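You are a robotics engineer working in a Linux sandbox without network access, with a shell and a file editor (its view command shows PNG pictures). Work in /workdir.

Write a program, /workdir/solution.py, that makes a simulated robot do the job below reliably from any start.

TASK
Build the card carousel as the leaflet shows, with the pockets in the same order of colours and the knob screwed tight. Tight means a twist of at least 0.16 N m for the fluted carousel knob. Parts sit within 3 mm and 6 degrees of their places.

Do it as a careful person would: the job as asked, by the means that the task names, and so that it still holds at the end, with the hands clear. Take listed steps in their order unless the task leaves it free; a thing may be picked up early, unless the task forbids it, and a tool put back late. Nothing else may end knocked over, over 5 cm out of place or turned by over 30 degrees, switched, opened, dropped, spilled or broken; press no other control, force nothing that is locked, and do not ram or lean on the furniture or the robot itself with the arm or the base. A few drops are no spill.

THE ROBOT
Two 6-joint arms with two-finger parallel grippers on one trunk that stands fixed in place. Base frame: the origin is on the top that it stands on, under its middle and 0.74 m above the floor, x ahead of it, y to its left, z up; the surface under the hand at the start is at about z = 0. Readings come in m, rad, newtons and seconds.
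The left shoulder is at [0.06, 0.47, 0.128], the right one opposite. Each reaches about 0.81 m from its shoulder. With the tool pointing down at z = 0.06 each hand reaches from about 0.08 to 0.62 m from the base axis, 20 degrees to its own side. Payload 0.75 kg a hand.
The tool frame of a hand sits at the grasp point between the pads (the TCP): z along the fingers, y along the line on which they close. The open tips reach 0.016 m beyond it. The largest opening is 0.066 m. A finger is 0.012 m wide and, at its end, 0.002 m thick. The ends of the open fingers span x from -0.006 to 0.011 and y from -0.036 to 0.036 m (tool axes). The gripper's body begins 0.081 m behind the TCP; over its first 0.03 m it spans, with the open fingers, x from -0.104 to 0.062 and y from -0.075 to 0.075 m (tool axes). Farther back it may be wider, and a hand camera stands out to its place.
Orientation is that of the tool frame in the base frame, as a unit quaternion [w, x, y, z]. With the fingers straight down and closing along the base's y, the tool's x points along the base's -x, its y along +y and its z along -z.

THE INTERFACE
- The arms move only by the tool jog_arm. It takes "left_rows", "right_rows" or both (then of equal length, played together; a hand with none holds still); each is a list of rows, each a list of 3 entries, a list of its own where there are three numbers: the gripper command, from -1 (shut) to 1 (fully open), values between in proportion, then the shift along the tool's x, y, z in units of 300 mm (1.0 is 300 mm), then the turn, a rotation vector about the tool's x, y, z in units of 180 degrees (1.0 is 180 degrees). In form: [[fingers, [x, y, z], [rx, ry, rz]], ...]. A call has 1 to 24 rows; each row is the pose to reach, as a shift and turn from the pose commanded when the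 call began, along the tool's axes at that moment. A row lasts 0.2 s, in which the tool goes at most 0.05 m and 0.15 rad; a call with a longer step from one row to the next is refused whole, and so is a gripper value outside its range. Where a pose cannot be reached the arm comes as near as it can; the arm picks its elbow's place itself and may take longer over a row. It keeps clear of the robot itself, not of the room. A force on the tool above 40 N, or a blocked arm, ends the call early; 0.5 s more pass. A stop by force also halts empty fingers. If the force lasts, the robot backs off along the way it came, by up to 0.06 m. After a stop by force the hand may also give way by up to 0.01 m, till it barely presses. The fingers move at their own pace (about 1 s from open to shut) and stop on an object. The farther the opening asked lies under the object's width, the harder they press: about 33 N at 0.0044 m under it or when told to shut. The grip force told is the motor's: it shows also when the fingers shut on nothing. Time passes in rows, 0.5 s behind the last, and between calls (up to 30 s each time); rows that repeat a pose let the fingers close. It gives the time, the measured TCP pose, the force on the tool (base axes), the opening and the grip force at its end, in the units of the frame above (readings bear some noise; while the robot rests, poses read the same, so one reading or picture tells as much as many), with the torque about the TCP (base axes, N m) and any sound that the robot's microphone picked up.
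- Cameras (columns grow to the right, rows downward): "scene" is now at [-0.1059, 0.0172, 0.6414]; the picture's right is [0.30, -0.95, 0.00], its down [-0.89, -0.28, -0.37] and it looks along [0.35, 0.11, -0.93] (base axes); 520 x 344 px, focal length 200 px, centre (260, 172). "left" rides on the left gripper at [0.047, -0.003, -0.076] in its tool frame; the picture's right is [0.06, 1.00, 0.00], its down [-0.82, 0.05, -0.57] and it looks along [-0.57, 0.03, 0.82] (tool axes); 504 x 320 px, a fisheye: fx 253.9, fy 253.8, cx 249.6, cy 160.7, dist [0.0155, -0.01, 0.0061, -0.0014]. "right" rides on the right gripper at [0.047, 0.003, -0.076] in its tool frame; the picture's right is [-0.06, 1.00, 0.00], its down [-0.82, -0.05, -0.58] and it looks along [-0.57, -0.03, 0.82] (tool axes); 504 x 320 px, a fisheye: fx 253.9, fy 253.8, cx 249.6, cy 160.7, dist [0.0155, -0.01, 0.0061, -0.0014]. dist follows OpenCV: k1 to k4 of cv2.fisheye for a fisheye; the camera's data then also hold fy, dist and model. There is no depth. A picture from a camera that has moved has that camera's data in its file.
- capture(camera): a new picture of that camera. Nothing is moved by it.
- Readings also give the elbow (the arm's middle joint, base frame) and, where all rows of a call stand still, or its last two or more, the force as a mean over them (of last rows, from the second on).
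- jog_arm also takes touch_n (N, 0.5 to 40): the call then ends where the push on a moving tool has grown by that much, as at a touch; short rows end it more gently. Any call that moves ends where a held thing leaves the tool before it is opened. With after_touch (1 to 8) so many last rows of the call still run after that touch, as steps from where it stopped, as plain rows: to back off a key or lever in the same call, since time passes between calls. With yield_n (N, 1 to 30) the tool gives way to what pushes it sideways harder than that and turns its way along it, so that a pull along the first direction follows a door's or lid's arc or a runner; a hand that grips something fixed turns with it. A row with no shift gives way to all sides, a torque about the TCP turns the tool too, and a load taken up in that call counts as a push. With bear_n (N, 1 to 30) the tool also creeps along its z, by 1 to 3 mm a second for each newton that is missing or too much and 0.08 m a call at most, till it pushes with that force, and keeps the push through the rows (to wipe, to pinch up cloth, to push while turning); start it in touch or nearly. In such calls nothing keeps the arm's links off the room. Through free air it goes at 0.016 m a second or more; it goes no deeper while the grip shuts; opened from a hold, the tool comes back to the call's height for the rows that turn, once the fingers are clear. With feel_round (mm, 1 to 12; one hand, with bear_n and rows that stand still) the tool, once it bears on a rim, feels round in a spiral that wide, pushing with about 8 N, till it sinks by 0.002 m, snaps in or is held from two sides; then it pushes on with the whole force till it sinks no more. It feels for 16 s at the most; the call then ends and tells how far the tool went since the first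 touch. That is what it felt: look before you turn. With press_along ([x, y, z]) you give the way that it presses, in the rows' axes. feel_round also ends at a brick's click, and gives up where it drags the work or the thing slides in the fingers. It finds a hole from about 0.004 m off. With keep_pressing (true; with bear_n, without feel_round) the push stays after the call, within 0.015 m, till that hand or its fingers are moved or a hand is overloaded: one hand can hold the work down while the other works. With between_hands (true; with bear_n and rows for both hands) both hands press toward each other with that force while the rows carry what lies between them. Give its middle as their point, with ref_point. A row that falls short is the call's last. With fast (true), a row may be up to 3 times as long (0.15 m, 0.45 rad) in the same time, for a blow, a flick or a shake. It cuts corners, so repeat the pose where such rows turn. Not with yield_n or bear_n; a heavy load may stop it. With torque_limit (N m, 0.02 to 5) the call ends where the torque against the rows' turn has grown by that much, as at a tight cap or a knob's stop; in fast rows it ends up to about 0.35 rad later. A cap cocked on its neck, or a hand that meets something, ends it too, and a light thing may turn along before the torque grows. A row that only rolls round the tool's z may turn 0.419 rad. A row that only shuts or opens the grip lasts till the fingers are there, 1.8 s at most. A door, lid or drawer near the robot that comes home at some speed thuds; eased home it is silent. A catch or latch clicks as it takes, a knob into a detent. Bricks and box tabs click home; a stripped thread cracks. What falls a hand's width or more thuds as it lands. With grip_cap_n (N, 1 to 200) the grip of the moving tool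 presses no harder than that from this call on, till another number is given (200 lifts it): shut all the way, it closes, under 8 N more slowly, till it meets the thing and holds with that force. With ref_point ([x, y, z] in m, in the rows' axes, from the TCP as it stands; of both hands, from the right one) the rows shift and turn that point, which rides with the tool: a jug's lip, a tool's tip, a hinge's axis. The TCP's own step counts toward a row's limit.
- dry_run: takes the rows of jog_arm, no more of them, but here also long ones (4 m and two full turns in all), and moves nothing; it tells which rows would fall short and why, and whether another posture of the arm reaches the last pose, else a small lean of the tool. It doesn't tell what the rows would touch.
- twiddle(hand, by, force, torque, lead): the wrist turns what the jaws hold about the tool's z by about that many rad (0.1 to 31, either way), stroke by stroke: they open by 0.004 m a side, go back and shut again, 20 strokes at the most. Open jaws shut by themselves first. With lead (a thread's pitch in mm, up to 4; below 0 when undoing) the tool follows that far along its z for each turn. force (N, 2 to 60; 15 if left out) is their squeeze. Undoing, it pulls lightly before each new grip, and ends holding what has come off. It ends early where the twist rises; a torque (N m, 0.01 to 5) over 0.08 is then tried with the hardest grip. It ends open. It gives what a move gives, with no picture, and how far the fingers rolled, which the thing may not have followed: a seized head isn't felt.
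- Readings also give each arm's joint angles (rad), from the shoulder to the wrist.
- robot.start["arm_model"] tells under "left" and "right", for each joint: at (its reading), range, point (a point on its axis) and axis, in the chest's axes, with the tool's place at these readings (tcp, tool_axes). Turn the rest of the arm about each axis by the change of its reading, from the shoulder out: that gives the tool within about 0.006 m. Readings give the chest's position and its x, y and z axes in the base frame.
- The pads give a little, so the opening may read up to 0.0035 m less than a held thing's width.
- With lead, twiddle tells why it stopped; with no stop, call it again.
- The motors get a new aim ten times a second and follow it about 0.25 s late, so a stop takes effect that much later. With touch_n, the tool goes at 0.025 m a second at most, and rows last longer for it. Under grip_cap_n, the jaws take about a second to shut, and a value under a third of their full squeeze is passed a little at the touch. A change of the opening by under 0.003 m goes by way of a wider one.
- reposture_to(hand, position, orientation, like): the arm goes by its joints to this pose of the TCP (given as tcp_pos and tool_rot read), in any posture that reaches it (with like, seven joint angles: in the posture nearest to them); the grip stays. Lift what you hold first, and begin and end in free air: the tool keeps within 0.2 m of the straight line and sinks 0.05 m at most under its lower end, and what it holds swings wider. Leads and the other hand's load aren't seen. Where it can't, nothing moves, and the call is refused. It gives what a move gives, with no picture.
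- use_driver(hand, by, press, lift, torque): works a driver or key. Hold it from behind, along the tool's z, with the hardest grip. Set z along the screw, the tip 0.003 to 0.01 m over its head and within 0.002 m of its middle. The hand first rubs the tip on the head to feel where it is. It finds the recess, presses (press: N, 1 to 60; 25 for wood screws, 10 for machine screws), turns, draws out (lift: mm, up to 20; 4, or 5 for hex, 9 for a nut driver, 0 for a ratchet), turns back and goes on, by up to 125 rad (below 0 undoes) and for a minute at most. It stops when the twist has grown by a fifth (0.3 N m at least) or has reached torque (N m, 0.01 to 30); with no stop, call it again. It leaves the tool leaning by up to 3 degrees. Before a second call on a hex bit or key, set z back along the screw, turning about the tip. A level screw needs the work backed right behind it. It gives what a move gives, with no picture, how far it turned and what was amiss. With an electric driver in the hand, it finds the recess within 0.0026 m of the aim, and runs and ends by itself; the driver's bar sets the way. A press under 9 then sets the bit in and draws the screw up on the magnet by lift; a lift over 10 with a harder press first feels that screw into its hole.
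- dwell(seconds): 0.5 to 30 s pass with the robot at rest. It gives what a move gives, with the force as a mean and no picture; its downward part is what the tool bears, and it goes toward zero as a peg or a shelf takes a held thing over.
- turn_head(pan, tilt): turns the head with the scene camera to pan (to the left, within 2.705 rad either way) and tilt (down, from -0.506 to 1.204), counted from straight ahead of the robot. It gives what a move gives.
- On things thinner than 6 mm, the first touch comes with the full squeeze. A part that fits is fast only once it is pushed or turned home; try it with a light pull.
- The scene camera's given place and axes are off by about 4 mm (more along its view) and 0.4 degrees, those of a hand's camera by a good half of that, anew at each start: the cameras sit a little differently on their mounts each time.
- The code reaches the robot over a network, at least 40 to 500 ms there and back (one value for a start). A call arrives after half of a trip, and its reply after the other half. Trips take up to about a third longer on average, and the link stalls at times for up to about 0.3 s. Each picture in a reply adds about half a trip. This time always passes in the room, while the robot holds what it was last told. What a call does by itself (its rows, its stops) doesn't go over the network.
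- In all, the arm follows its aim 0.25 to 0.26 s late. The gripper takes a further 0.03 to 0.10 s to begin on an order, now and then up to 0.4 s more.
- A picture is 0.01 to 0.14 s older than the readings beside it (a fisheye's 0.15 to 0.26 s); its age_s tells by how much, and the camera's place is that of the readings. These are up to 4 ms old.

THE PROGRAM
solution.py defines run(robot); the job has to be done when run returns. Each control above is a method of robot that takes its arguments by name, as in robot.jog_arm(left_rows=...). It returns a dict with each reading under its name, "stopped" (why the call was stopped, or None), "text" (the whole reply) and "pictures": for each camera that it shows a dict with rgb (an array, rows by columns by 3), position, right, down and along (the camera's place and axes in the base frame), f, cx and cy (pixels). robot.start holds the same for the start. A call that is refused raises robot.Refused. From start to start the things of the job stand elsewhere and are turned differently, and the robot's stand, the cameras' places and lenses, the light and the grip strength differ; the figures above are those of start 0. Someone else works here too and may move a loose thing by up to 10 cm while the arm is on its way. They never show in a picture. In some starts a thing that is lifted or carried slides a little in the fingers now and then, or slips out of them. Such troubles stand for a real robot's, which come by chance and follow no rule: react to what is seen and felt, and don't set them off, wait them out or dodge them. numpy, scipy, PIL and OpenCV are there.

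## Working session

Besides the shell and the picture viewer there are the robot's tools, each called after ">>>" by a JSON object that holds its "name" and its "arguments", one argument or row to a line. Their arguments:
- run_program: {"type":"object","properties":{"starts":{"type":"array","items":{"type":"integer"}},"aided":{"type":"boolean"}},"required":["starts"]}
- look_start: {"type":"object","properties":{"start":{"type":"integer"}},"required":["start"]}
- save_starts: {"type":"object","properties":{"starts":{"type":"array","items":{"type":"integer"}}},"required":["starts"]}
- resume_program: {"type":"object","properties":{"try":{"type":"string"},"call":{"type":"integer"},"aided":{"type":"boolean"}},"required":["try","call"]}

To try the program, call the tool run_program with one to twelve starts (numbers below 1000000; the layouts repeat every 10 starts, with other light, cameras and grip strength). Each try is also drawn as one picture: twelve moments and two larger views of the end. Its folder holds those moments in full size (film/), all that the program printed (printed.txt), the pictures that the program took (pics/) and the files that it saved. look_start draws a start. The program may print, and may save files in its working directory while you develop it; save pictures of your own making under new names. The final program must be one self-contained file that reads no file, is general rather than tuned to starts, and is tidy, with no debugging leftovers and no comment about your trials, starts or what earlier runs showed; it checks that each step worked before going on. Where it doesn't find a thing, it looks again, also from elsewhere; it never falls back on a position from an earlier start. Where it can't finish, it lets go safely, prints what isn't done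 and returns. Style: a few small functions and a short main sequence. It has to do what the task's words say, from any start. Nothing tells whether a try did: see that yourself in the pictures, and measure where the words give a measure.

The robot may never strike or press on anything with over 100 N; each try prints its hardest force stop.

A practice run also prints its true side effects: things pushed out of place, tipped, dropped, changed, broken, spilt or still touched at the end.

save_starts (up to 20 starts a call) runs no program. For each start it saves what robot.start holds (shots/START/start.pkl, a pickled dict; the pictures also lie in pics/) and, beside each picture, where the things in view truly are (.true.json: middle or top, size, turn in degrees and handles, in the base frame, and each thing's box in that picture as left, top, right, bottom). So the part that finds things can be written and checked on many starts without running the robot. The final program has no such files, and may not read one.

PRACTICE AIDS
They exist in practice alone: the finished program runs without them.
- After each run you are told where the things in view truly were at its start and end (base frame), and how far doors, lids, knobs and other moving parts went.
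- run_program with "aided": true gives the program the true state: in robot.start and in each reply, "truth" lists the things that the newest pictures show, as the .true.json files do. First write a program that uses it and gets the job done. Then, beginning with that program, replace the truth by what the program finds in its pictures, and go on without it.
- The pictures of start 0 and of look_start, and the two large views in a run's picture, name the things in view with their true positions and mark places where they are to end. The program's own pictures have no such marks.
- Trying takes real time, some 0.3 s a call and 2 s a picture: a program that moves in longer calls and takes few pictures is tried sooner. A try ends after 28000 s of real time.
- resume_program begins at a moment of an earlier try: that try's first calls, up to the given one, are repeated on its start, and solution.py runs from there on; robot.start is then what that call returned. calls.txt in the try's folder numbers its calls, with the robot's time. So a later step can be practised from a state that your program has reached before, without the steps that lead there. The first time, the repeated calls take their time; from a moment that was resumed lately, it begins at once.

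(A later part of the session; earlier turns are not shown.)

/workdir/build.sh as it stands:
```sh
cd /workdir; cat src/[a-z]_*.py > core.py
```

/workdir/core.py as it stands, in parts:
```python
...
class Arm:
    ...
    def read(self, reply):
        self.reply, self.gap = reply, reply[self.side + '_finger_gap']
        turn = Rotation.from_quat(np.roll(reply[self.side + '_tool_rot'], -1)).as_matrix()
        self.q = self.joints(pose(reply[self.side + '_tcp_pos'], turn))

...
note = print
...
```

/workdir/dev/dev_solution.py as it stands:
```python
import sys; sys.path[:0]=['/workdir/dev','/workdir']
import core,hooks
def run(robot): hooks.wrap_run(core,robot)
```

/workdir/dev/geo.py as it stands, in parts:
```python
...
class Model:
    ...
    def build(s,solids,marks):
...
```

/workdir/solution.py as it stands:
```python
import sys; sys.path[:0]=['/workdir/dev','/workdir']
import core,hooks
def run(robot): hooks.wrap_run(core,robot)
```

```bash
cd /workdir; cat src/e_job.py
```

```text
# ---------------------------------------------------------------- picking and placing

Grasp = namedtuple('Grasp', 'pose width opening squeeze')
# For each shape: height of the fingertips on it, its width there, the opening to approach with (m), the squeeze (N).
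GRIPS = {FOOT: (0.062, 0.010, 0.034, 30), RING: (0.002, 0.031, 0.050, 20), HUB: (0.046, 0.0236, 0.044, 30),
         POCKET: (0.010, 0.0339, 0.050, 20), KNOB: (0.010, 0.0308, 0.046, 25)}
GRIP_YAWS = {HUB: range(45, 360, 90), POCKET: (0, 180)}
TIPS = flat(3.6 * MM, 0, 16.4 * MM)  # the middle of the fingers' ends, in the tool frame


def grasps(shape, leans=(0,)):
    """Grasps from above. The pads' middle lies beside the roll axis; the knob has to lie on that axis."""
    return [Grasp(flat(0, 0, GRIPS[shape][0], yaw * DEG) @ DOWN @ pose(turn=(0, lean * DEG, 0)) @ inv(TIPS)
                  @ flat(TIPS[0, 3] * (shape is KNOB), 0), *GRIPS[shape][1:])
            for lean in leans for yaw in GRIP_YAWS.get(shape, range(0, 360, 15))]


def pinches():
    """Grasps on a pocket's end wall, for where the hand has no room across the pocket."""
    return [Grasp(pose(MM * np.array([x, y, z]), (lean * DEG, 0, 0)) @ flat(0, 0, 0, yaw * DEG) @ DOWN @ inv(TIPS), 0.0021, 0.02, 25)
            for y, z, lean in ((7.5, 26, 0), (7.5, 26, -10), (11.5, 28.5, 10)) for x in (-47, 47) for yaw in (90, -90)]


def usable(bench, arm, name, options):
    """Those of the grasps that keep clear of everything and that the robot allows, best first."""
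    ratings = [bench.rating(arm, bench.places[name] @ G.pose, G.opening, name) for G in options]
    for i in sorted(np.flatnonzero(np.array(ratings) > 0), key=lambda i: -ratings[i]):
        tool = bench.places[name] @ options[i].pose
        near = [flat(x * MM, y * MM) @ tool for x, y in ((7, 0), (0, 7), (-7, 0), (0, -7))]
        if arm.reserve(arm.eased(raised(tool, 0.2))) > 0 and arm.allows(*bench.route(arm, tool), *near):
            yield options[i]


def has_part(arm):
    return arm.holds and max(0.5 * MM, arm.grasp.width - 5 * MM) < arm.gap < arm.grasp.width + 3 * MM


def check_hold(arm, view):
    """Finds how the held part lies in the fingers; it may have slid, turned, or swung about the pads."""
    shape = SHAPES[arm.holds]
    if not has_part(arm):
        raise Trouble(f'the {arm.holds} has slipped out')
    turns = [(0, 0)] + [(4, 0), (-4, 0)] * (shape is POCKET) + [(0, 4), (0, -4)] * (shape is HUB)
    starts = [arm.tool @ pose((0, 0, slide * MM), (0, swing * DEG, 0)) @ arm.sure_hold @ flat(0, 0, 0, yaw * DEG)
              for slide in np.arange(-15, 22, 1.5) for swing, yaw in turns]
    doubt = slack(0.7, 1, 1.5, 2)
    found, share, _ = max(fit(view, shape, starts, doubt, 1), fit(view, shape, [arm.tool @ arm.hold], doubt, 4, 2),
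                          key=lambda f: f[1])
    note('  hold', round(share, 2), twist(inv(arm.grasp.pose @ inv(arm.tool) @ found)) * [1e3, 1e3, 1e3, 57, 57, 57])
    if share < (0.5 if shape is RING else 0.33):
        raise Trouble(f'the {arm.holds} has turned in the fingers')
    arm.hold = inv(arm.tool) @ found
    if shape.symmetry and share > 0.55:
        arm.sure_hold = arm.hold
    view.screens += [(shape, found)]
    return view


def pick(bench, arm, name, grasp):
    """Comes down on a part in stages, looking at each, then grips and lifts it."""
    shape, G, place = SHAPES[name], grasp.pose, bench.places[name]
    above = shape.points[:, 2].max() - (G @ TIPS)[2, 3]
    arm.fingers(grasp.opening)
    bench.travel(arm, arm.eased(raised(place @ G, above + 0.05) @ flat(0.02, 0), place[:3, 3]))
    for i, height in enumerate((above + 0.012, max(0.004, above - 0.02), 0)):
        seen = bench.see(arm, arm.look(bench.things(name)), name, shape, i == 0)
        arm.move(arm.eased(raised(seen @ G, height)))
    arm.move(seen @ G)
    arm.centre(np.zeros(3), (seen @ G)[:3, 3], 0.7 * MM)
    arm.holds, arm.grasp = name, grasp
    arm.hold = arm.sure_hold = inv(arm.tool) @ seen
    arm.fingers(0, grasp.squeeze)
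    note('gap', arm.gap, twist(G @ arm.hold) * 1000)
    if not has_part(arm):
        raise Trouble(f'the grip on the {name} failed')
    arm.move(arm.eased(raised(arm.tool, 0.03)))


def let_go(arm):
    arm.holds = None
    arm.fingers(max(arm.gap, arm.grasp.width) + 0.012)
    arm.move(arm.eased(raised(arm.tool, 0.03)))


def put_down(bench, arm, xy):
    """Stands the held part on the table, turned as suits the hand best."""
    name, now = arm.holds, arm.tool @ arm.hold
    spots = [flat(*xy, 0, yaw_of(now) + turn * DEG) for turn in ((0,) if name == 'foot' else (0, 45, -45, 90, -90))]
    spot = max(spots, key=lambda T: bench.rating(arm, T @ inv(arm.hold), arm.gap + 0.012, name))
    above = raised(spot, 0.03) @ inv(arm.hold)
    if room(bench.things(name), np.linspace(now[:2, 3], xy, 30)).min() > FOOT_RADIUS + 0.004:
        arm.move(above)
    else:
        bench.travel(arm, above)
    arm.move(raised(spot, 0.003) @ inv(arm.hold))
    arm.move(raised(spot, -0.002) @ inv(arm.hold), free=False)
    bench.places[name] = spot
    let_go(arm)


def room(things, spots):
    """How far each spot on the table is from the nearest of the things."""
    points = np.vstack([carry(T, shape.points) for shape, T in things])
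    return cKDTree(points[points[:, 2] < 0.15, :2]).query(spots)[0]


def free_spot(bench, arm, name):
    """A roomy spot on the arm's side of the table, not far from the part's place."""
    spots = np.mgrid[0.04:0.25:0.01, 0.17:0.33:0.01].reshape(2, -1).T * (1, np.sign(arm.shoulder[1]))
    space = np.minimum(room(bench.things(name), spots), norm(spots - bench.plot, axis=1) - CAROUSEL_RADIUS)
    space -= abs(SHAPES[name].points[:, :2]).max()
    return spots[np.argmax(space.clip(max=0.045) - 0.05 * norm(spots - bench.places[name][:2, 3], axis=1))]


def shift(bench, name, xy=None):
    """Stands a part elsewhere. The hand may lean to get at it."""
    arm = bench.nearest_arm(name)
    for options in (grasps(SHAPES[name], (0, 15, -15, 30, -30)), pinches() * (name in COLOURS)):
        for grasp in usable(bench, arm, name, options):
            pick(bench, arm, name, grasp)
            put_down(bench, arm, free_spot(bench, arm, name) if xy is None else xy)
            return bench.survey(name)
    raise Trouble(f'the {name} cannot be got at')


def set_foot(bench):
    """Stands the foot where both arms reach it and the carousel has room; clears parts out of its way.

    It moves one thing at a time, and returns True when there is none left to move.
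    """
    here = bench.places['foot'][:2, 3]
    spots = np.r_[[here], np.mgrid[0.16:0.245:0.005, -0.05:0.055:0.005].reshape(2, -1).T]
    reach = np.max([norm(spots - arm.shoulder[:2], axis=1) for arm in bench.arms], axis=0)
    space = {name: room([(SHAPES[name], T)], spots) - (FOOT_RADIUS if name in ('ring', 'hub') else CAROUSEL_RADIUS)
             for name, T in bench.places.items() if name in STEPS}
    fixed = room(bench.things(*PARTS), spots) - CAROUSEL_RADIUS
    cost = ((reach - 0.5).clip(0) + 3 * (reach - 0.52).clip(0) + 0.3 * (0.04 - fixed).clip(0) + 5 * (0.018 - fixed).clip(0)
            + sum(0.3 * (0.035 - s).clip(0, 0.03) + 0.025 * (s < 0.008) for s in space.values()))
    best = np.argmin(cost + 0.015 * (spots != here).any(1))
    note('foot', here * 1000, spots[best] * 1000, cost[[0, best]] * 1000, {n: round(s[best] * 1000) for n, s in space.items() if s[best] < 0.04})
    bench.plot = spots[best]
    in_the_way = [name for name in space if space[name][best] < 0.008]
    if in_the_way:
        shift(bench, in_the_way[0])
    elif best:
        shift(bench, 'foot', bench.plot)
    return not (in_the_way or best)


# ---------------------------------------------------------------- building

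PITCH, ROLL_RANGE = 1.25 * MM, 2.7
SEATED_TWIST, LEAST_TWIST, FULL_TWIST = 0.16, 0.28, 0.35  # N m as read, with some 0.05 of the wrist's friction


def entry_height(name):
    """How far above its seat a part first meets the post or its tongue."""
    return (TONGUE_TOP if name in COLOURS else POST_TOP) - SEATS[name][2, 3]


def seat_rating(bench, arm, name, seat, hold):
    tool = bench.places['foot'] @ seat @ inv(hold)
    return min(bench.rating(arm, raised(tool, h), GRIPS[SHAPES[name]][1] + 0.012, name, 'foot', 'hub', 'ring')
               for h in (0, entry_height(name) + 0.004))


def sight(bench, arm, seat, rough=False):
    """Looks at the held part and its seat; returns the seat's pose."""
    return bench.see_stand(arm, check_hold(arm, arm.look()), rough) @ seat


def line_up(bench, arm, seat):
    """Brings the held part's hole just over the post or tongue, first from aside so that the post's top shows."""
    entry, hole = entry_height(arm.holds), np.array([0, -11.45 * MM * (arm.holds in COLOURS), 0])
    aside = flat(0 if arm.holds in COLOURS else -0.022, 0)
    over = lambda T, height: arm.eased(raised(T, entry + height) @ inv(arm.hold) @ aside, T[:3, 3])
    bench.travel(arm, over(bench.places['foot'] @ seat, 0.042))
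    arm.move(over(sight(bench, arm, seat, rough=True), 0.014))
    target = sight(bench, arm, seat)
    arm.move(raised(target, entry + 0.005) @ inv(arm.hold))
    for _ in range(4):
        arm.centre(carry(arm.hold, hole), carry(target, hole))
        target = sight(bench, arm, seat)
        miss = carry(inv(target) @ arm.tool @ arm.hold, hole) - hole
        note('lined up', (miss - (0, 0, entry)) * 1000, rotvec(inv(target) @ arm.tool @ arm.hold) / DEG)
        if norm(miss[:2]) < 0.7 * MM:
            break
    return target


def lower(arm, target, end):
    """Lowers the held part in short steps, till it is so high over its seat or goes no farther."""
    height = lambda: (arm.tool @ arm.hold)[2, 3] - target[2, 3]
    goal, lags = height(), []
    while end + 1.5 * MM < height() < goal + 9 * MM and has_part(arm):
        goal = max(goal - 0.013, min(end, goal - 0.003))
        arm.move(raised(target, goal) @ inv(arm.hold), pace=0.008, free=False)
        lags.append(height() - goal)
    note('lags', np.array(lags) * 1000, round((height() - end) * 1000, 1))


def insert(bench, arm, seat):
    """Threads the held part on, checks that it has gone on, and takes it down to its seat."""
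    name, entry = arm.holds, entry_height(arm.holds)
    lower(arm, line_up(bench, arm, seat), entry - 6 * MM)
    target = sight(bench, arm, seat)
    offset = (inv(target) @ arm.tool @ arm.hold)[:3, 3]
    note('stage', (offset - (0, 0, entry)) * 1000)
    if offset[2] > entry - 2 * MM or norm(offset[:2]) > 3 * MM:
        raise Trouble(f'the {name} has not gone on')
    if name == 'knob':
        return arm.turn(min(2, ROLL_RANGE - arm.q[5]))
    if name == 'hub':  # its bore would catch on the shoulder under the thread
        arm.move(raised(target, entry - 0.022) @ inv(arm.hold), pace=0.0006, free=False, wiggle=0.012)
    lower(arm, target, 0)


def check_seat(bench, arm, name, seat):
    """Does the part sit in its place, now that the hand is off it? If not, it is a loose part again."""
    for _ in range(3):
        view = arm.look()
        place = bench.see_stand(arm, view) @ seat
        view.screens = fingers_at(arm.tool, arm.gap) + bench.things(name)
        starts = [raised(place, height) for height in np.arange(0, entry_height(name) + 0.003, 0.002)]
        found, share, _ = fit(view, SHAPES[name], starts, slack(1.5, 1.5, 2, 2), 2)
        note('left', round(share, 2), twist(inv(place) @ found) * 1000)
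        if share > 0.45 and norm((found - place)[:3, 3]) < 3.5 * MM:
            return
        arm.move(arm.eased(raised(arm.tool, 0.025)))
    bench.built.remove(name)
    bench.places[name] = found if share > 0.45 else upright(place)
    raise Trouble(f'the {name} does not sit in its place')


def plan(bench, name, seats):
    """An arm and a grasp that suit the part both where it stands and on its seat; None if there is none."""
    for arm in sorted(bench.arms, key=lambda arm: arm is not bench.nearest_arm(name)):
        for grasp in usable(bench, arm, name, grasps(SHAPES[name])):
            if any(seat_rating(bench, arm, name, seat, inv(grasp.pose)) > 0 for seat in seats):
                return arm, grasp


def turn_seats(bench, name):
    """Sets the hub's arms askew to the robot; gives each colour the arm of the hub that lies nearest to it."""
    foot = bench.places['foot']
    if name == 'hub':
        bench.places['foot'] = flat(*foot[:2, 3], 0, 45 * DEG)
    elif bench.built[-1:] == ['hub']:
        far = lambda T: sum(norm((T @ SEATS[n])[:2, 3] - bench.nearest_arm(n).shoulder[:2]) ** 2
                            for n in COLOURS if n in bench.places)
        bench.places['foot'] = min((foot @ flat(0, 0, 0, k * 90 * DEG) for k in range(4)), key=far)


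def mount(bench, name):
    turn_seats(bench, name)
    seats = [SEATS[name] @ flat(0, 0, 0, yaw) for yaw in np.arange(0, 359 * DEG, SHAPES[name].symmetry or 15 * DEG)]
    chosen = plan(bench, name, seats) or shift(bench, name) or plan(bench, name, seats)
    if not chosen:
        raise Trouble(f'no grasp suits the {name}')
    arm, grasp = chosen
    pick(bench, arm, name, grasp)
    check_hold(arm, arm.look())
    arm.sure_hold = arm.hold
    seat = max(seats, key=lambda S: seat_rating(bench, arm, name, S, arm.hold))
    insert(bench, arm, seat)
    let_go(arm)
    del bench.places[name]
    bench.built.append(name)
    if name != 'knob':
        check_seat(bench, arm, name, seat)


def stroke(bench, arm):
    """One stroke of the wrist with the knob in the fingers; True once the knob is tight."""
    pressed, twists = 0.003, [0]
    arm.press(pressed)
    while arm.q[5] < ROLL_RANGE and np.mean(twists[-2:]) < FULL_TWIST and sum(t > SEATED_TWIST for t in twists) < 16:
        seated = twists[-1] > SEATED_TWIST
        if seated and pressed < 0.008:
            arm.press(0.008 - pressed)
            pressed = 0.008
        angle = min(0.04 if seated else 0.25 if bench.thread_left < PITCH else 1.4, ROLL_RANGE + 0.05 - arm.q[5])
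        twists.append(arm.turn(angle))
        bench.thread_left = max(0, bench.thread_left - angle * PITCH / (2 * np.pi))
    arm.press(-pressed)
    note('stroke', round(bench.thread_left * 1000, 1), [round(t, 2) for t in twists[-12:]], arm.gap)
    return np.mean(twists[-2:]) > LEAST_TWIST


def tighten(bench):
    """Screws the knob down, stroke by stroke, till the twist shows that it is tight."""
    _, width, opening, squeeze = GRIPS[KNOB]
    over = [arm for arm in bench.arms if norm((arm.tool - bench.places['foot'])[:2, 3]) < 0.02]
    arm = over[0] if over else bench.nearest_arm('foot')
    on_knob = lambda stand: max((stand @ bench.seat('knob') @ G.pose for G in grasps(KNOB)), key=lambda T: T[:3, 0] @ arm.tool[:3, 0])
    arm.grasp = grasps(KNOB)[0]
    arm.fingers(opening)
    if not over:
        bench.travel(arm, raised(on_knob(bench.places['foot']), 0.05))
        arm.move(raised(on_knob(bench.see_stand(arm, arm.look(), rough=True)), 0.025))
    for _ in range(12):
        arm.turn(0.1 - ROLL_RANGE - arm.q[5])
        for _ in range(3):
            goal = on_knob(bench.see_stand(arm, arm.look()))
            if abs(goal[2, 3] - arm.tool[2, 3]) < 2.5 * MM and arm.centre(np.zeros(3), goal[:3, 3], 0.6 * MM) < MM:
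                break
            arm.move(goal)
        if arm.fingers(0, squeeze) < width / 2:
            bench.built.remove('knob')
            raise Trouble('the knob is not on the post')
        if abs(arm.gap - width) > 3 * MM:
            raise Trouble('the grip on the knob failed')
        tight = stroke(bench, arm)
        arm.fingers(opening)
        if tight:
            return arm.move(arm.eased(raised(arm.tool, 0.03)))
    raise Trouble('the knob does not come tight')


def recover(bench):
    """Empties the hands."""
    for arm in bench.arms:
        if has_part(arm):
            put_down(bench, arm, bench.places['foot'][:2, 3] if arm.holds == 'foot' else free_spot(bench, arm, arm.holds))
        elif arm.grip == -1:
            let_go(arm)


def do_step(bench, name):
    """One step of the leaflet, tried afresh after any trouble; True if it is done."""
    for _ in range(6):
        try:
            recover(bench)
            bench.survey(name)
            if not bench.built:
                any(set_foot(bench) for _ in range(4))
            note('==', name, len(bench.robot.log))
            if name not in bench.built:
                mount(bench, name)
            if name == 'knob':
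                tighten(bench)
            return True
        except Trouble as trouble:
            print('TROUBLE', len(bench.robot.log), trouble)
    return False


note = print


def run(robot):
    bench = Bench(robot)
    for arm in bench.arms:
        arm.mount = find_mount(robot.start['pictures'][arm.side], arm.side, arm.gap)[0]
        arm.settle()
    robot.turn_head(pan=0, tilt=1.2)
    done = all(do_step(bench, name) for name in STEPS)
    recover(bench)
    bench.park()
    robot.capture(camera='scene')
    print('done', done)
```

```bash
cd /workdir; sh build.sh; cp dev/dev_solution.py solution.py; cat dev/hooks.py; cat dev/summ.py; cat dev/calls.py; cat dev/show.py
```

```text
"""dev wrapper: logs calls, state snapshots, records fits with overlays"""
import sys,pickle,traceback,time,copy,numpy as np,cv2
from devlib import Logged
BENCH=[]
def snap():
    if not BENCH: return None
    b=BENCH[-1]
    return copy.deepcopy(dict(bench={k:v for k,v in vars(b).items() if k not in('robot','arms','body')},
        arms=[{k:v for k,v in vars(a).items() if k not in('robot','reply')} for a in getattr(b,'arms',[])]))
def restore(core,robot,run,call):
    """state just before call+1 was sent"""
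    S=pickle.load(open(run+'/states.pkl','rb'))[call+1]; L=pickle.load(open(run+'/log.pkl','rb'))
    robot.start={**L[0][2],**robot.start}
    b=core.Bench(robot); vars(b).update(S['bench'])
    for a,s in zip(b.arms,S['arms']): vars(a).update(s)
    return b
def wrap_run(core,robot,entry=None,out='.'):
    np.set_printoptions(precision=1,suppress=True,linewidth=200)
    states=[None]
    robot=Logged(robot,lambda:states.append(snap())); fits=[]; fit0=core.fit; init0=core.Bench.__init__
    def init(self,r): BENCH.append(self); init0(self,r)
    def fit(view,shape,T,doubt,*a,**k):
        out=fit0(view,shape,T,doubt,*a,**k)
        if 'dist' in view.lens:
            idx=[i for i,(n,kk,r) in enumerate(robot.log) if n=='capture' and any(p is view.lens for p in r['pictures'].values())]
            nm=lambda s:([n for n,v in vars(core).items() if v is s and n.isupper()]+['ALL'])[0]
            fits.append(dict(call=idx[-1] if idx else 0,shape=nm(shape),prior=T[len(T)//2],doubt=doubt,args=(a,k),T=out[0],share=out[1],camera=view.camera,
                 screens=[(nm(s),P) for s,P in view.screens],pixels=view.outline(shape,out[0])[1]))
        return out
    core.fit=fit; core.Bench.__init__=init
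    import io; buf=io.StringIO(); core.note=lambda *a: print(*a,file=buf); core.print=lambda *a:(print(*a),print(*a,file=buf))  # redirect
    try: (entry or core.run)(robot)
    except Exception: print(traceback.format_exc()[-1500:])
    finally:
        core.fit=fit0; core.Bench.__init__=init0
        open(out+'/notes.txt','w').write(buf.getvalue())
        if out=='.': robot.save(); pickle.dump(fits,open('fits.pkl','wb'))
        pickle.dump(states+[snap()],open(out+'/states.pkl','wb'))
class Replay:
    def __init__(s,run,upto=10**9):
        s.L=pickle.load(open(run+'/log.pkl','rb'))[:upto+1]; s.start=s.L[0][2]; s.i=0; s.Refused=KeyError
    def __getattr__(s,n):
        def f(**k):
            s.i+=1; assert s.L[s.i][0]==n,(s.i,n); return s.L[s.i][2]
        return f
"""summ.py RUNPREFIX : short digest of printed.txt"""
import sys,glob
for d in sorted(glob.glob('runs/'+sys.argv[1]+'*')):
    t=open(d+'/notes.txt').read().split('\n'); keys=tuple(sys.argv[2:]) or ('TROUBLE','done','Traceback','  File','the ')
    print('#',d); step=''
    for l in t:
        if l.startswith('=='): step=l.split()[1]
        if l.startswith(keys): print('  ',step,l[:170])
"""calls.py RUN a b side"""
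import pickle,numpy as np,sys
L=pickle.load(open(sys.argv[1]+'/log.pkl','rb')); a,b=int(sys.argv[2]),int(sys.argv[3]); want=sys.argv[4:] or ['knob','foot']
for i,(n,k,r) in list(enumerate(L))[a:b]:
    if n=='capture':
        tr=r.get('truth',[]); tr=tr if isinstance(tr,list) else tr['things']
        print(i,'cap',k['camera'],[(t['name'].split()[0][:3]+t['name'][-4:],t['centre'],t['yaw'],t['tilt']) for t in tr if any(w in t['name'] for w in want)])
    elif n!='start':
        s='left' if 'left_rows' in k or k.get('hand')=='left' else 'right'
        print(i,n[:3],s[0],len(k.get(s+'_rows',[])),r['t'],'roll',r[s+'_joint angles'][-1],r[s+'_tcp_pos'],'gap',r[s+'_finger_gap'],r[s+'_gripper_force'],'F',r[s+'_wrist_force'],'T',r[s+'_torque'][2],[l[:90] for l in r['text'].split('\n') if not l.startswith(('left_','right_','right j','left j','chest','head','t:'))] or '')
"""show.py RUN a b cols scale [crop x0,y0,x1,y1] : pictures a..b (index among pictures) with fit overlays"""
import sys,pickle,numpy as np,cv2; sys.path.insert(0,'/workdir/dev')
from mont import mont,pics
run=sys.argv[1]; P=pics(run); F=pickle.load(open(run+'/fits.pkl','rb'))
sel=[max(j for j,p in enumerate(P) if p[0]<=int(x)) for x in sys.argv[2][1:].split(',')] if sys.argv[2][0]=='c' else [int(x) for x in sys.argv[2].split(',')] if ',' in sys.argv[2] else range(*map(int,sys.argv[2].split(':')))
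cols=int(sys.argv[3]); s=float(sys.argv[4]); crop=[int(x) for x in sys.argv[5].split(',')] if len(sys.argv)>5 else None
ims=[]
for j in sel:
    if j>=len(P): break
    i,c,p=P[j]; im=cv2.resize((255*(p['rgb'][:,:,::-1]/255.)**.75).astype('u1'),None,fx=s,fy=s,interpolation=cv2.INTER_CUBIC); txt=f'{j} c{i}'
    FF=[f for f in F if f['call']==i]
    for k,f in enumerate([max((f for f in FF if f['shape']==n),key=lambda f:f['share']) for n in dict.fromkeys(f['shape'] for f in FF)]):
        if len(sys.argv)<=6:
            for q in f['pixels']: cv2.circle(im,tuple(((q+.5)*s-.5).round().astype(int).tolist()),0,[(0,255,0),(255,0,255),(0,255,255)][k%3],-1)
        txt+=f" {f['shape'][:4]} {f['share']:.2f}"
    if crop and c!='scene': im=np.ascontiguousarray(im[int(crop[1]*s):int(crop[3]*s),int(crop[0]*s):int(crop[2]*s)])
    elif crop: im=cv2.resize(im,(int((crop[2]-crop[0])*s),int((crop[3]-crop[1])*s)))
    cv2.putText(im,txt,(3,im.shape[0]-6),0,0.45,(0,255,255),1); ims.append(im)
mont(ims,cols,'/workdir/tmp/m.png'); print(len(P),'pictures')
```

>>> {"name": "run_program", "arguments": {
  "starts": [12,13,14,18],
  "aided": true
}}

```text
start 12: the program ran to its end; ended at 848 s after 487 calls; force stops 0; side effects: none; picture: runs/024_start12/film.png
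truly, at the start (base frame, m): carousel foot middle [0.164, -0.053, 0.057], turned -43.0 degrees; white thrust ring middle [0.29, -0.251, 0.004], turned -36.0 degrees; grey carousel hub middle [0.063, 0.257, 0.035], turned 176.0 degrees; red card pocket middle [0.078, -0.238, 0.025], turned 122.0 degrees; yellow card pocket middle [0.261, 0.379, 0.025], turned 161.0 degrees; blue card pocket middle [0.151, 0.124, 0.025], turned 130.0 degrees; green card pocket middle [0.134, -0.345, 0.025], turned -165.0 degrees; fluted carousel knob middle [-0.017, -0.253, 0.014], turned 155.0 degrees; leaflet middle [0.48, -0.005, 0.133], turned -99.0 degrees
truly, at the end (base frame, m): carousel foot middle [0.223, -0.001, 0.057], turned -142.0 degrees; white thrust ring middle [0.223, -0.002, 0.026], turned 175.0 degrees; grey carousel hub middle [0.223, -0.001, 0.066], turned 36.0 degrees; red card pocket middle [0.175, -0.036, 0.064], turned -54.0 degrees; yellow card pocket middle [0.258, -0.049, 0.064], turned 37.0 degrees; blue card pocket middle [0.271, 0.034, 0.064], turned 127.0 degrees; green card pocket middle [0.188, 0.047, 0.064], turned -144.0 degrees; fluted carousel knob middle [0.223, -0.001, 0.115], turned 13.0 degrees
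done True

start 13: the program ran to its end; ended at 829 s after 492 calls; force stops 0; side effects: none; picture: runs/024_start13/film.png
truly, at the start (base frame, m): carousel foot middle [0.186, 0.058, 0.057], turned -10.0 degrees; white thrust ring middle [0.204, -0.337, 0.004], turned -40.0 degrees; grey carousel hub middle [0.064, 0.304, 0.035], turned -61.0 degrees; red card pocket middle [0.202, -0.136, 0.025], turned 105.0 degrees; yellow card pocket middle [0.191, 0.298, 0.025], turned -92.0 degrees; blue card pocket middle [0.348, 0.278, 0.025], turned -90.0 degrees; green card pocket middle [0.057, -0.328, 0.025], turned -167.0 degrees; fluted carousel knob middle [0.05, -0.117, 0.014], turned -1.0 degrees
truly, at the end (base frame, m): carousel foot middle [0.178, 0.011, 0.057], turned -24.0 degrees; white thrust ring middle [0.179, 0.012, 0.026], turned -25.0 degrees; grey carousel hub middle [0.178, 0.011, 0.066], turned -59.0 degrees; red card pocket middle [0.209, -0.039, 0.064], turned 33.0 degrees; yellow card pocket middle [0.229, 0.042, 0.064], turned 120.0 degrees; blue card pocket middle [0.147, 0.062, 0.064], turned -149.0 degrees; green card pocket middle [0.127, -0.019, 0.064], turned -59.0 degrees; fluted carousel knob middle [0.178, 0.011, 0.115], turned 2.0 degrees
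TROUBLE 13 the foot is not where it was
done True

start 14: the program ran to its end; ended at 900 s after 479 calls; force stops 0; side effects: none; picture: runs/024_start14/film.png
truly, at the start (base frame, m): carousel foot middle [0.145, -0.052, 0.057], turned 87.0 degrees; white thrust ring middle [0.314, 0.082, 0.004], turned -176.0 degrees; grey carousel hub middle [0.111, 0.271, 0.035], turned 161.0 degrees; red card pocket middle [0.308, -0.099, 0.025], turned -103.0 degrees; yellow card pocket middle [0.211, 0.089, 0.025], turned 25.0 degrees; blue card pocket middle [0.36, 0.32, 0.025], turned -72.0 degrees; green card pocket middle [0.097, -0.25, 0.025], turned -97.0 degrees; fluted carousel knob middle [0.009, -0.302, 0.014], turned -68.0 degrees; leaflet middle [0.487, -0.009, 0.133], turned -101.0 degrees
truly, at the end (base frame, m): carousel foot middle [0.174, -0.013, 0.057], turned 55.0 degrees; white thrust ring middle [0.174, -0.012, 0.026], turned 51.0 degrees; grey carousel hub middle [0.174, -0.013, 0.066], turned 85.0 degrees; red card pocket middle [0.169, -0.072, 0.064], turned -6.0 degrees; yellow card pocket middle [0.233, -0.017, 0.064], turned 84.0 degrees; blue card pocket middle [0.179, 0.046, 0.064], turned 175.0 degrees; green card pocket middle [0.115, -0.008, 0.064], turned -94.0 degrees; fluted carousel knob middle [0.174, -0.013, 0.115], turned -129.0 degrees
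done True

start 18: the program ran to its end; ended at 843 s after 422 calls; force stops 0; side effects: none; picture: runs/024_start18/film.png
truly, at the start (base frame, m): carousel foot middle [0.15, -0.042, 0.057], turned 70.0 degrees; white thrust ring middle [-0.056, 0.24, 0.004], turned 49.0 degrees; grey carousel hub middle [0.216, -0.272, 0.035], turned -15.0 degrees; red card pocket middle [0.205, 0.177, 0.025], turned -170.0 degrees; yellow card pocket middle [0.076, -0.315, 0.025], turned -106.0 degrees; blue card pocket middle [-0.006, -0.24, 0.025], turned -80.0 degrees; green card pocket middle [0.278, 0.325, 0.025], turned 94.0 degrees; fluted carousel knob middle [0.011, 0.162, 0.014], turned -154.0 degrees
truly, at the end (base frame, m): carousel foot middle [0.182, -0.014, 0.057], turned 56.0 degrees; white thrust ring middle [0.182, -0.015, 0.026], turned 77.0 degrees; grey carousel hub middle [0.182, -0.014, 0.066], turned 28.0 degrees; red card pocket middle [0.154, 0.038, 0.064], turned -152.0 degrees; yellow card pocket middle [0.13, -0.042, 0.064], turned -61.0 degrees; blue card pocket middle [0.21, -0.066, 0.064], turned 28.0 degrees; green card pocket middle [0.235, 0.014, 0.064], turned 118.0 degrees; fluted carousel knob middle [0.182, -0.014, 0.115], turned 149.0 degrees
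done True
```

```bash
cd /workdir; python dev/summ.py 024; cat runs/024_start14/notes.txt | cut -c1-170
```

```text
# runs/024_start12
   knob done True
# runs/024_start13
    TROUBLE 13 the foot is not where it was
   knob done True
# runs/024_start14
   knob done True
# runs/024_start18
   knob done True
foot [147.7 -54.4] [180. -15.] [78. 34.] {'yellow': -23}
gap 0.0333 [-0.2  0.2 -1.4  2.8  0.5 -0.7]
foot [147.7 -54.4] [180. -15.] [73.1  0. ] {}
post 0.8 [80. 39. 50. 30.] [-0.2  0.4 -0.1] 0.9
post 0.67 [65. 38. 66. 67.] [-0.1 -0.1  0.2] 0.9
post 0.81 [81. 71. 44. 36.] [-0.  -0.   0.1] 0.1
gap 0.0092 [ 0.2 -0.  -1.1 -5.2  1.  -3.8]
foot [173.4 -18.9] [173.4 -18.9] [2.9 2.9] {}
== ring 56
gap 0.0297 [-0.4  0.2  0.2  1.4  0.8 -7. ]
  hold 0.93 [ 0.2  0.  -0.3 -0.4  0.1  0.4]
  hold 0.75 [ 0.  -0.1  0.1 -0.2 -0.1  0.4]
post 0.61 [61. 60. 33. 58.] [0.1 0.1 0. ] 0.1
  hold 0.82 [ 0.3  0.  -0.3  0.4 -1.   0.3]
post 0.75 [75. 70. 49. 36.] [ 0.1 -0.1 -0. ] 0.1
  hold 0.91 [ 0.4  0.3 -0.7  0.6 -0.9  0.4]
post 0.0 [] [ 0. -0. -0.] 0.0
lined up [-0.8  0.7  6.1] [-0.2 -0.1 -0.1]
  hold 0.86 [ 0.4  0.1 -0.6  0.4 -1.2  0.4]
post 0.0 [] [-0.  0.  0.] 0.0
lined up [-0.3 -0.3  6.9] [-0.3 -0.1  0. ]
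lags [0.3] 0.3
  hold 0.92 [ 0.4  0.1 -0.5  0.5 -1.2  0.3]
post 0.0 [] [-0. -0.  0.] 0.0
stage [-0.4  0.7 -5.7]
lags [-0.2  0.2  0.5  1.3 -0.2  0.4  1.4] 1.4
post 0.8 [80. 36. 31. 40.] [ 0.2  0.  -0. ] 0.6
left 0.98 [-1.5 -1.   1.2 -2.9  1.6  1. ]
carousel 6 0.95
== hub 103
gap 0.0231 [-0.4  0.  -0.7 -2.3 -1.3 -1.6]
  hold 0.76 [-0.2  0.4  0.3  0.3  0.  -0. ]
  hold 0.81 [ 0.1  0.   2.6 -0.  -0.1  3.1]
post 0.7 [27. 32. 70. 53.] [-0.2  0.2 -0. ] 0.2
  hold 0.79 [ 0.1 -0.1  2.8 -0.1 -0.3  3.1]
post 0.63 [63. 31. 48. 30.] [ 0.4 -0.1 -0.1] 2.4
  hold 0.78 [ 0.1 -0.1  2.9 -0.2 -0.3  3.1]
post 0.0 [] [-0.  0.  0.] 0.0
lined up [-0.3  1.   5.7] [ 0.1 -0.2 -0.1]
  hold 0.79 [ 0.1 -0.1  2.9 -0.2 -0.3  3.1]
post 0.0 [] [-0.  0.  0.] 0.0
lined up [ 1.3 -2.1  8.3] [-0.8 -0.5 -0.1]
  hold 0.77 [ 0.1 -0.1  2.9 -0.2 -0.3  3.1]
post 0.0 [] [-0.  0. -0.] 0.0
lined up [-0.3 -0.   7.1] [-0.3 -0.2 -0.2]
lags [-2.9] -2.8
  hold 0.78 [ 0.1 -0.1  2.9 -0.2 -0.3  3.1]
post 0.0 [] [ 0. -0. -0.] 0.0
stage [-0.5  2.1 -8.2]
lags [-1.1  1.7 -1.   0.1  1.2] 1.2
left 0.48 [  1.1  -1.6   0.8   0.2 -11.3 -12.6]
carousel 6 0.92
== green 156
gap 0.0333 [ 0.4  0.4 -1.4 -0.7 -2.3  6.4]
  hold 0.67 [ 0.3  0.1 -0.1  0.1 -0.1  0. ]
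  hold 0.64 [-0.2  0.1  0.3 -0.2  0.1  0. ]
  hold 0.67 [-0.2  0.1  0.3 -0.2  0.1 -0. ]
  hold 0.65 [-0.2  0.1  0.2 -0.2  0.1 -0. ]
lined up [-0.4 -0.1  6.2] [-0.2  0.1  0.1]
lags [-1.] -1.0
  hold 0.66 [-0.2  0.1  0.2 -0.2  0.  -0. ]
stage [-0.6  0.4 -6.9]
lags [-1.3 -0.2] -0.2
left 0.81 [ -1.2  -0.3   0.5 -10.8  22.3   9.5]
carousel 6 0.92
== blue 194
gap 0.0333 [ 0.6  0.4  0.2  2.1 -0.3  2.6]
  hold 0.78 [ 0.1  0.1  6.5 -0.1  0.5  0. ]
  hold 0.74 [ 0.1  0.1  6.4 -0.2  0.   0. ]
  hold 0.74 [-0.1  0.3 11.3  0.2  0.1  0. ]
  hold 0.74 [ 0.   0.3 11.3  0.2  0.2 -0. ]
lined up [-0.   0.8  4.3] [ 0.2  0.1 -0. ]
  hold 0.76 [ 0.2  0.2 11.5  0.1  0.2  0. ]
lined up [-0.4  0.1  5.4] [0.1 0.4 0. ]
lags [-1.3] -1.3
  hold 0.74 [ 0.2  0.2 11.5  0.1  0.2 -0. ]
stage [ 0.7 -0.  -7.4]
lags [ 0.  -0.3] -0.3
left 0.88 [  0.   -1.1  -0.   -8.9 -15.7   3.7]
carousel 6 0.89
== yellow 244
gap 0.0333 [-0.6 -0.2 -0.1  2.8  1.5 -5.5]
  hold 0.81 [-0.6 -0.1  0.2 -0.5  0.1 -0.1]
  hold 0.87 [-0.6  0.  12.2 -0.2 -0.  -0.1]
  hold 0.86 [-0.7  0.  12.2 -0.2 -0.  -0.1]
  hold 0.86 [-0.7  0.  12.3 -0.2  0.1 -0.1]
lined up [-0.3 -0.4  4.1] [-0.   0.1 -0. ]
lags [-0.6] -0.6
  hold 0.86 [-0.7  0.  12.3 -0.1  0.1 -0.1]
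stage [-0.2 -0.5 -6.8]
lags [0.4 0.9] 0.9
left 0.88 [ -0.5  -0.9  -0.5  -1.8  18.8 -17.7]
carousel 6 0.87
== red 285
gap 0.0333 [-0.4  0.  -0.8  1.7  2.4  1.3]
  hold 0.81 [ 0.1  0.2  1.4 -0.1 -0.4 -0. ]
  hold 0.78 [ 0.1  0.2  1.  -0.1  0.3 -0.1]
  hold 0.77 [-0.1  0.1  1.4 -0.2  0.1 -0.1]
  hold 0.78 [-0.2  0.2  1.1 -0.1  0.4 -0.1]
lined up [ 0.1 -0.4  4.8] [-0.  -0.1  0.3]
lags [-0.3] -0.3
  hold 0.72 [-0.9  0.2  1.3 -0.1  0.4 -0. ]
stage [ 0.7  0.  -6.2]
lags [-0.5  0.4] 0.4
left 0.84 [  0.6   0.6   1.1   0.6   1.4 -26.5]
carousel 6 0.86
== knob 319
gap 0.0307 [-0.3 -0.4 -0.6  8.1  5.3  0.7]
  hold 0.74 [-0.4  0.7  0.3  0.2  0.4 -0. ]
  hold 0.51 [-0.2  0.7  1.5  0.4  0.1  0. ]
  hold 0.54 [-0.1  0.8  1.5  0.5 -0.3  0. ]
  hold 0.48 [-0.2  0.7  1.5  0.4  0.1 -0. ]
lined up [-0.6 -0.1  5.6] [-0.1 -0.4  0.4]
lags [5.4 7.9 6.8] 0.8
  hold 0.56 [-0.2  0.9  0.7  0.6  0.3  0. ]
stage [ 0.3 -0.5 -3.8]
stroke 6.4 [0, 0.1, 0.05, 0.08, 0.11] 0.0304
stroke 5.4 [0, 0.09, 0.07, 0.06, 0.08] 0.0307
stroke 4.3 [0, 0.06, 0.09, 0.03, 0.09] 0.0307
stroke 3.2 [0, 0.04, 0.06, 0.05, 0.04] 0.0307
stroke 2.2 [0, 0.05, 0.06, 0.08, 0.08] 0.0307
stroke 1.1 [0, 0.07, 0.05, 0.06, 0.06] 0.0307
stroke 0.3 [0.05, 0.06, 0.09, 0.09, 0.06, 0.07, 0.3, 0.29, 0.3, 0.32, 0.35, 0.36] 0.0307
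done True
```

View /workdir/runs/024_start14/film.png

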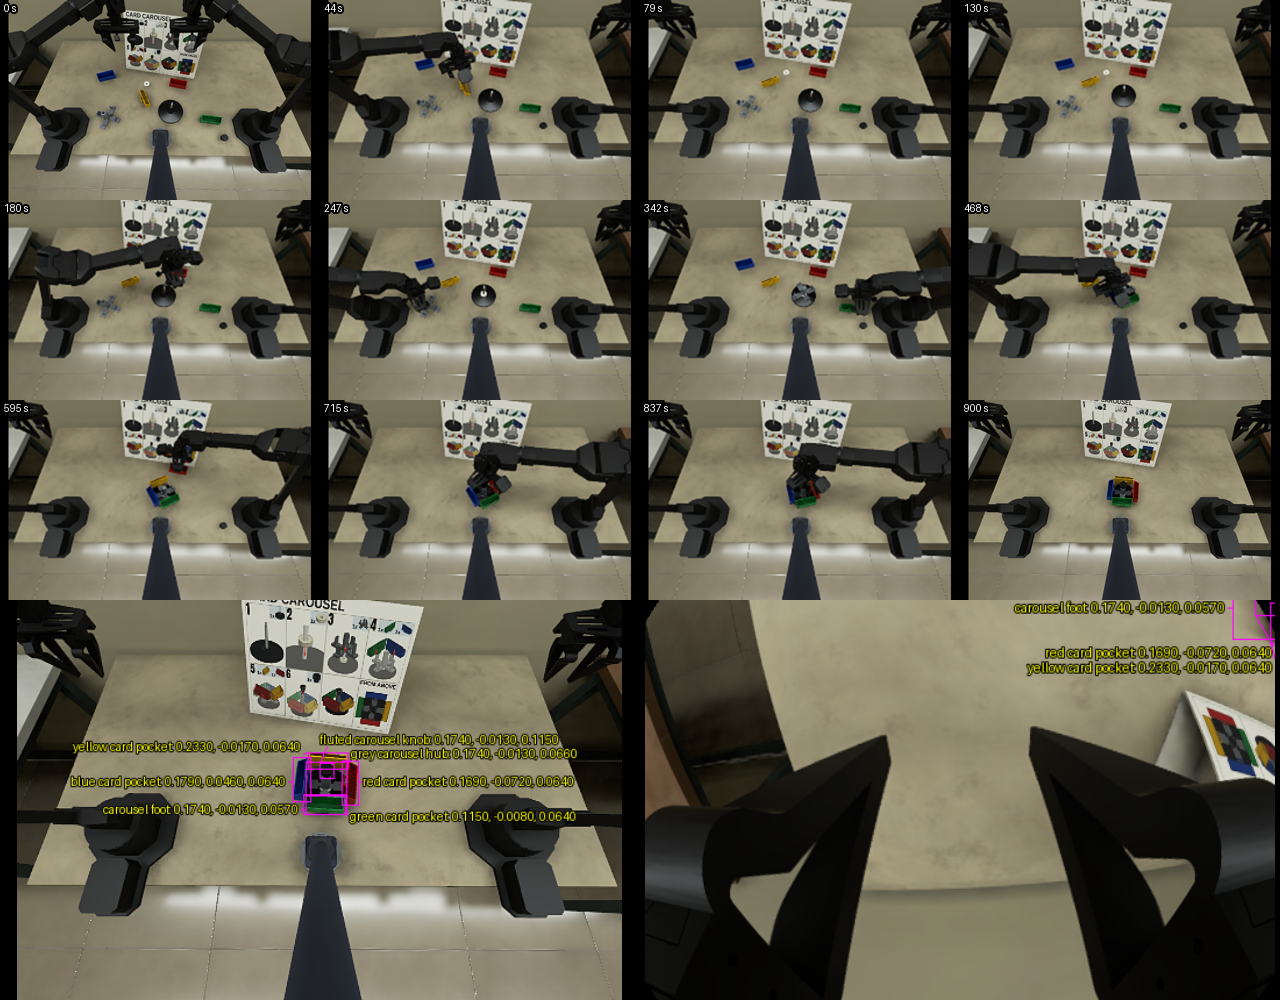

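```bash
cd /workdir; cat > final.sh <<'E'
cd /workdir; sh build.sh
python - <<'P'
import re
out=[l for l in open('core.py').read().split('\n') if not re.match(r'\s*note(\(| = )',l) and not l.rstrip().endswith('# dev')]
t='\n'.join(out).replace("'TROUBLE', len(bench.robot.log), trouble","f'Trouble: {trouble}.'")
t=re.sub(r'\n{4,}','\n\n\n',t)
open('solution.py','w').write(t)
compile(t,'solution.py','exec')
print(len(t.split('\n')),'lines; note' ,t.count('note('),'log',t.count('.log'))
P
E
sh final.sh
```

```text
1083 lines; note 0 log 0
```

>>> {"name": "run_program", "arguments": {
  "starts": [46]
}}

```text
start 46: the program ran to its end; ended at 786 s after 499 calls; force stops 0; side effects: none; picture: runs/025_start46/film.png
truly, at the start (base frame, m): carousel foot middle [0.129, 0.009, 0.057], turned -87.0 degrees; white thrust ring middle [-0.011, -0.168, 0.004], turned -157.0 degrees; grey carousel hub middle [0.032, 0.243, 0.035], turned 37.0 degrees; red card pocket middle [0.138, -0.152, 0.025], turned -77.0 degrees; yellow card pocket middle [0.315, 0.365, 0.025], turned 93.0 degrees; blue card pocket middle [0.203, 0.296, 0.025], turned 91.0 degrees; green card pocket middle [0.212, -0.28, 0.025], turned 149.0 degrees; fluted carousel knob middle [0.028, -0.26, 0.014], turned 39.0 degrees; leaflet middle [0.407, 0.011, 0.133], turned -83.0 degrees
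truly, at the end (base frame, m): carousel foot middle [0.168, 0.015, 0.057], turned -127.0 degrees; white thrust ring middle [0.168, 0.014, 0.026], turned -171.0 degrees; grey carousel hub middle [0.168, 0.015, 0.066], turned 9.0 degrees; red card pocket middle [0.176, -0.044, 0.064], turned 7.0 degrees; yellow card pocket middle [0.226, 0.024, 0.064], turned 98.0 degrees; blue card pocket middle [0.159, 0.074, 0.064], turned -172.0 degrees; green card pocket middle [0.109, 0.006, 0.064], turned -82.0 degrees; fluted carousel knob middle [0.168, 0.015, 0.115], turned -40.0 degrees
Trouble: the hub is not where it was.
done True
```

```bash
cd /workdir; cp solution.py tmp/fallback_025.py; cp dev/dev_solution.py solution.py
```

```text
(no output)
```

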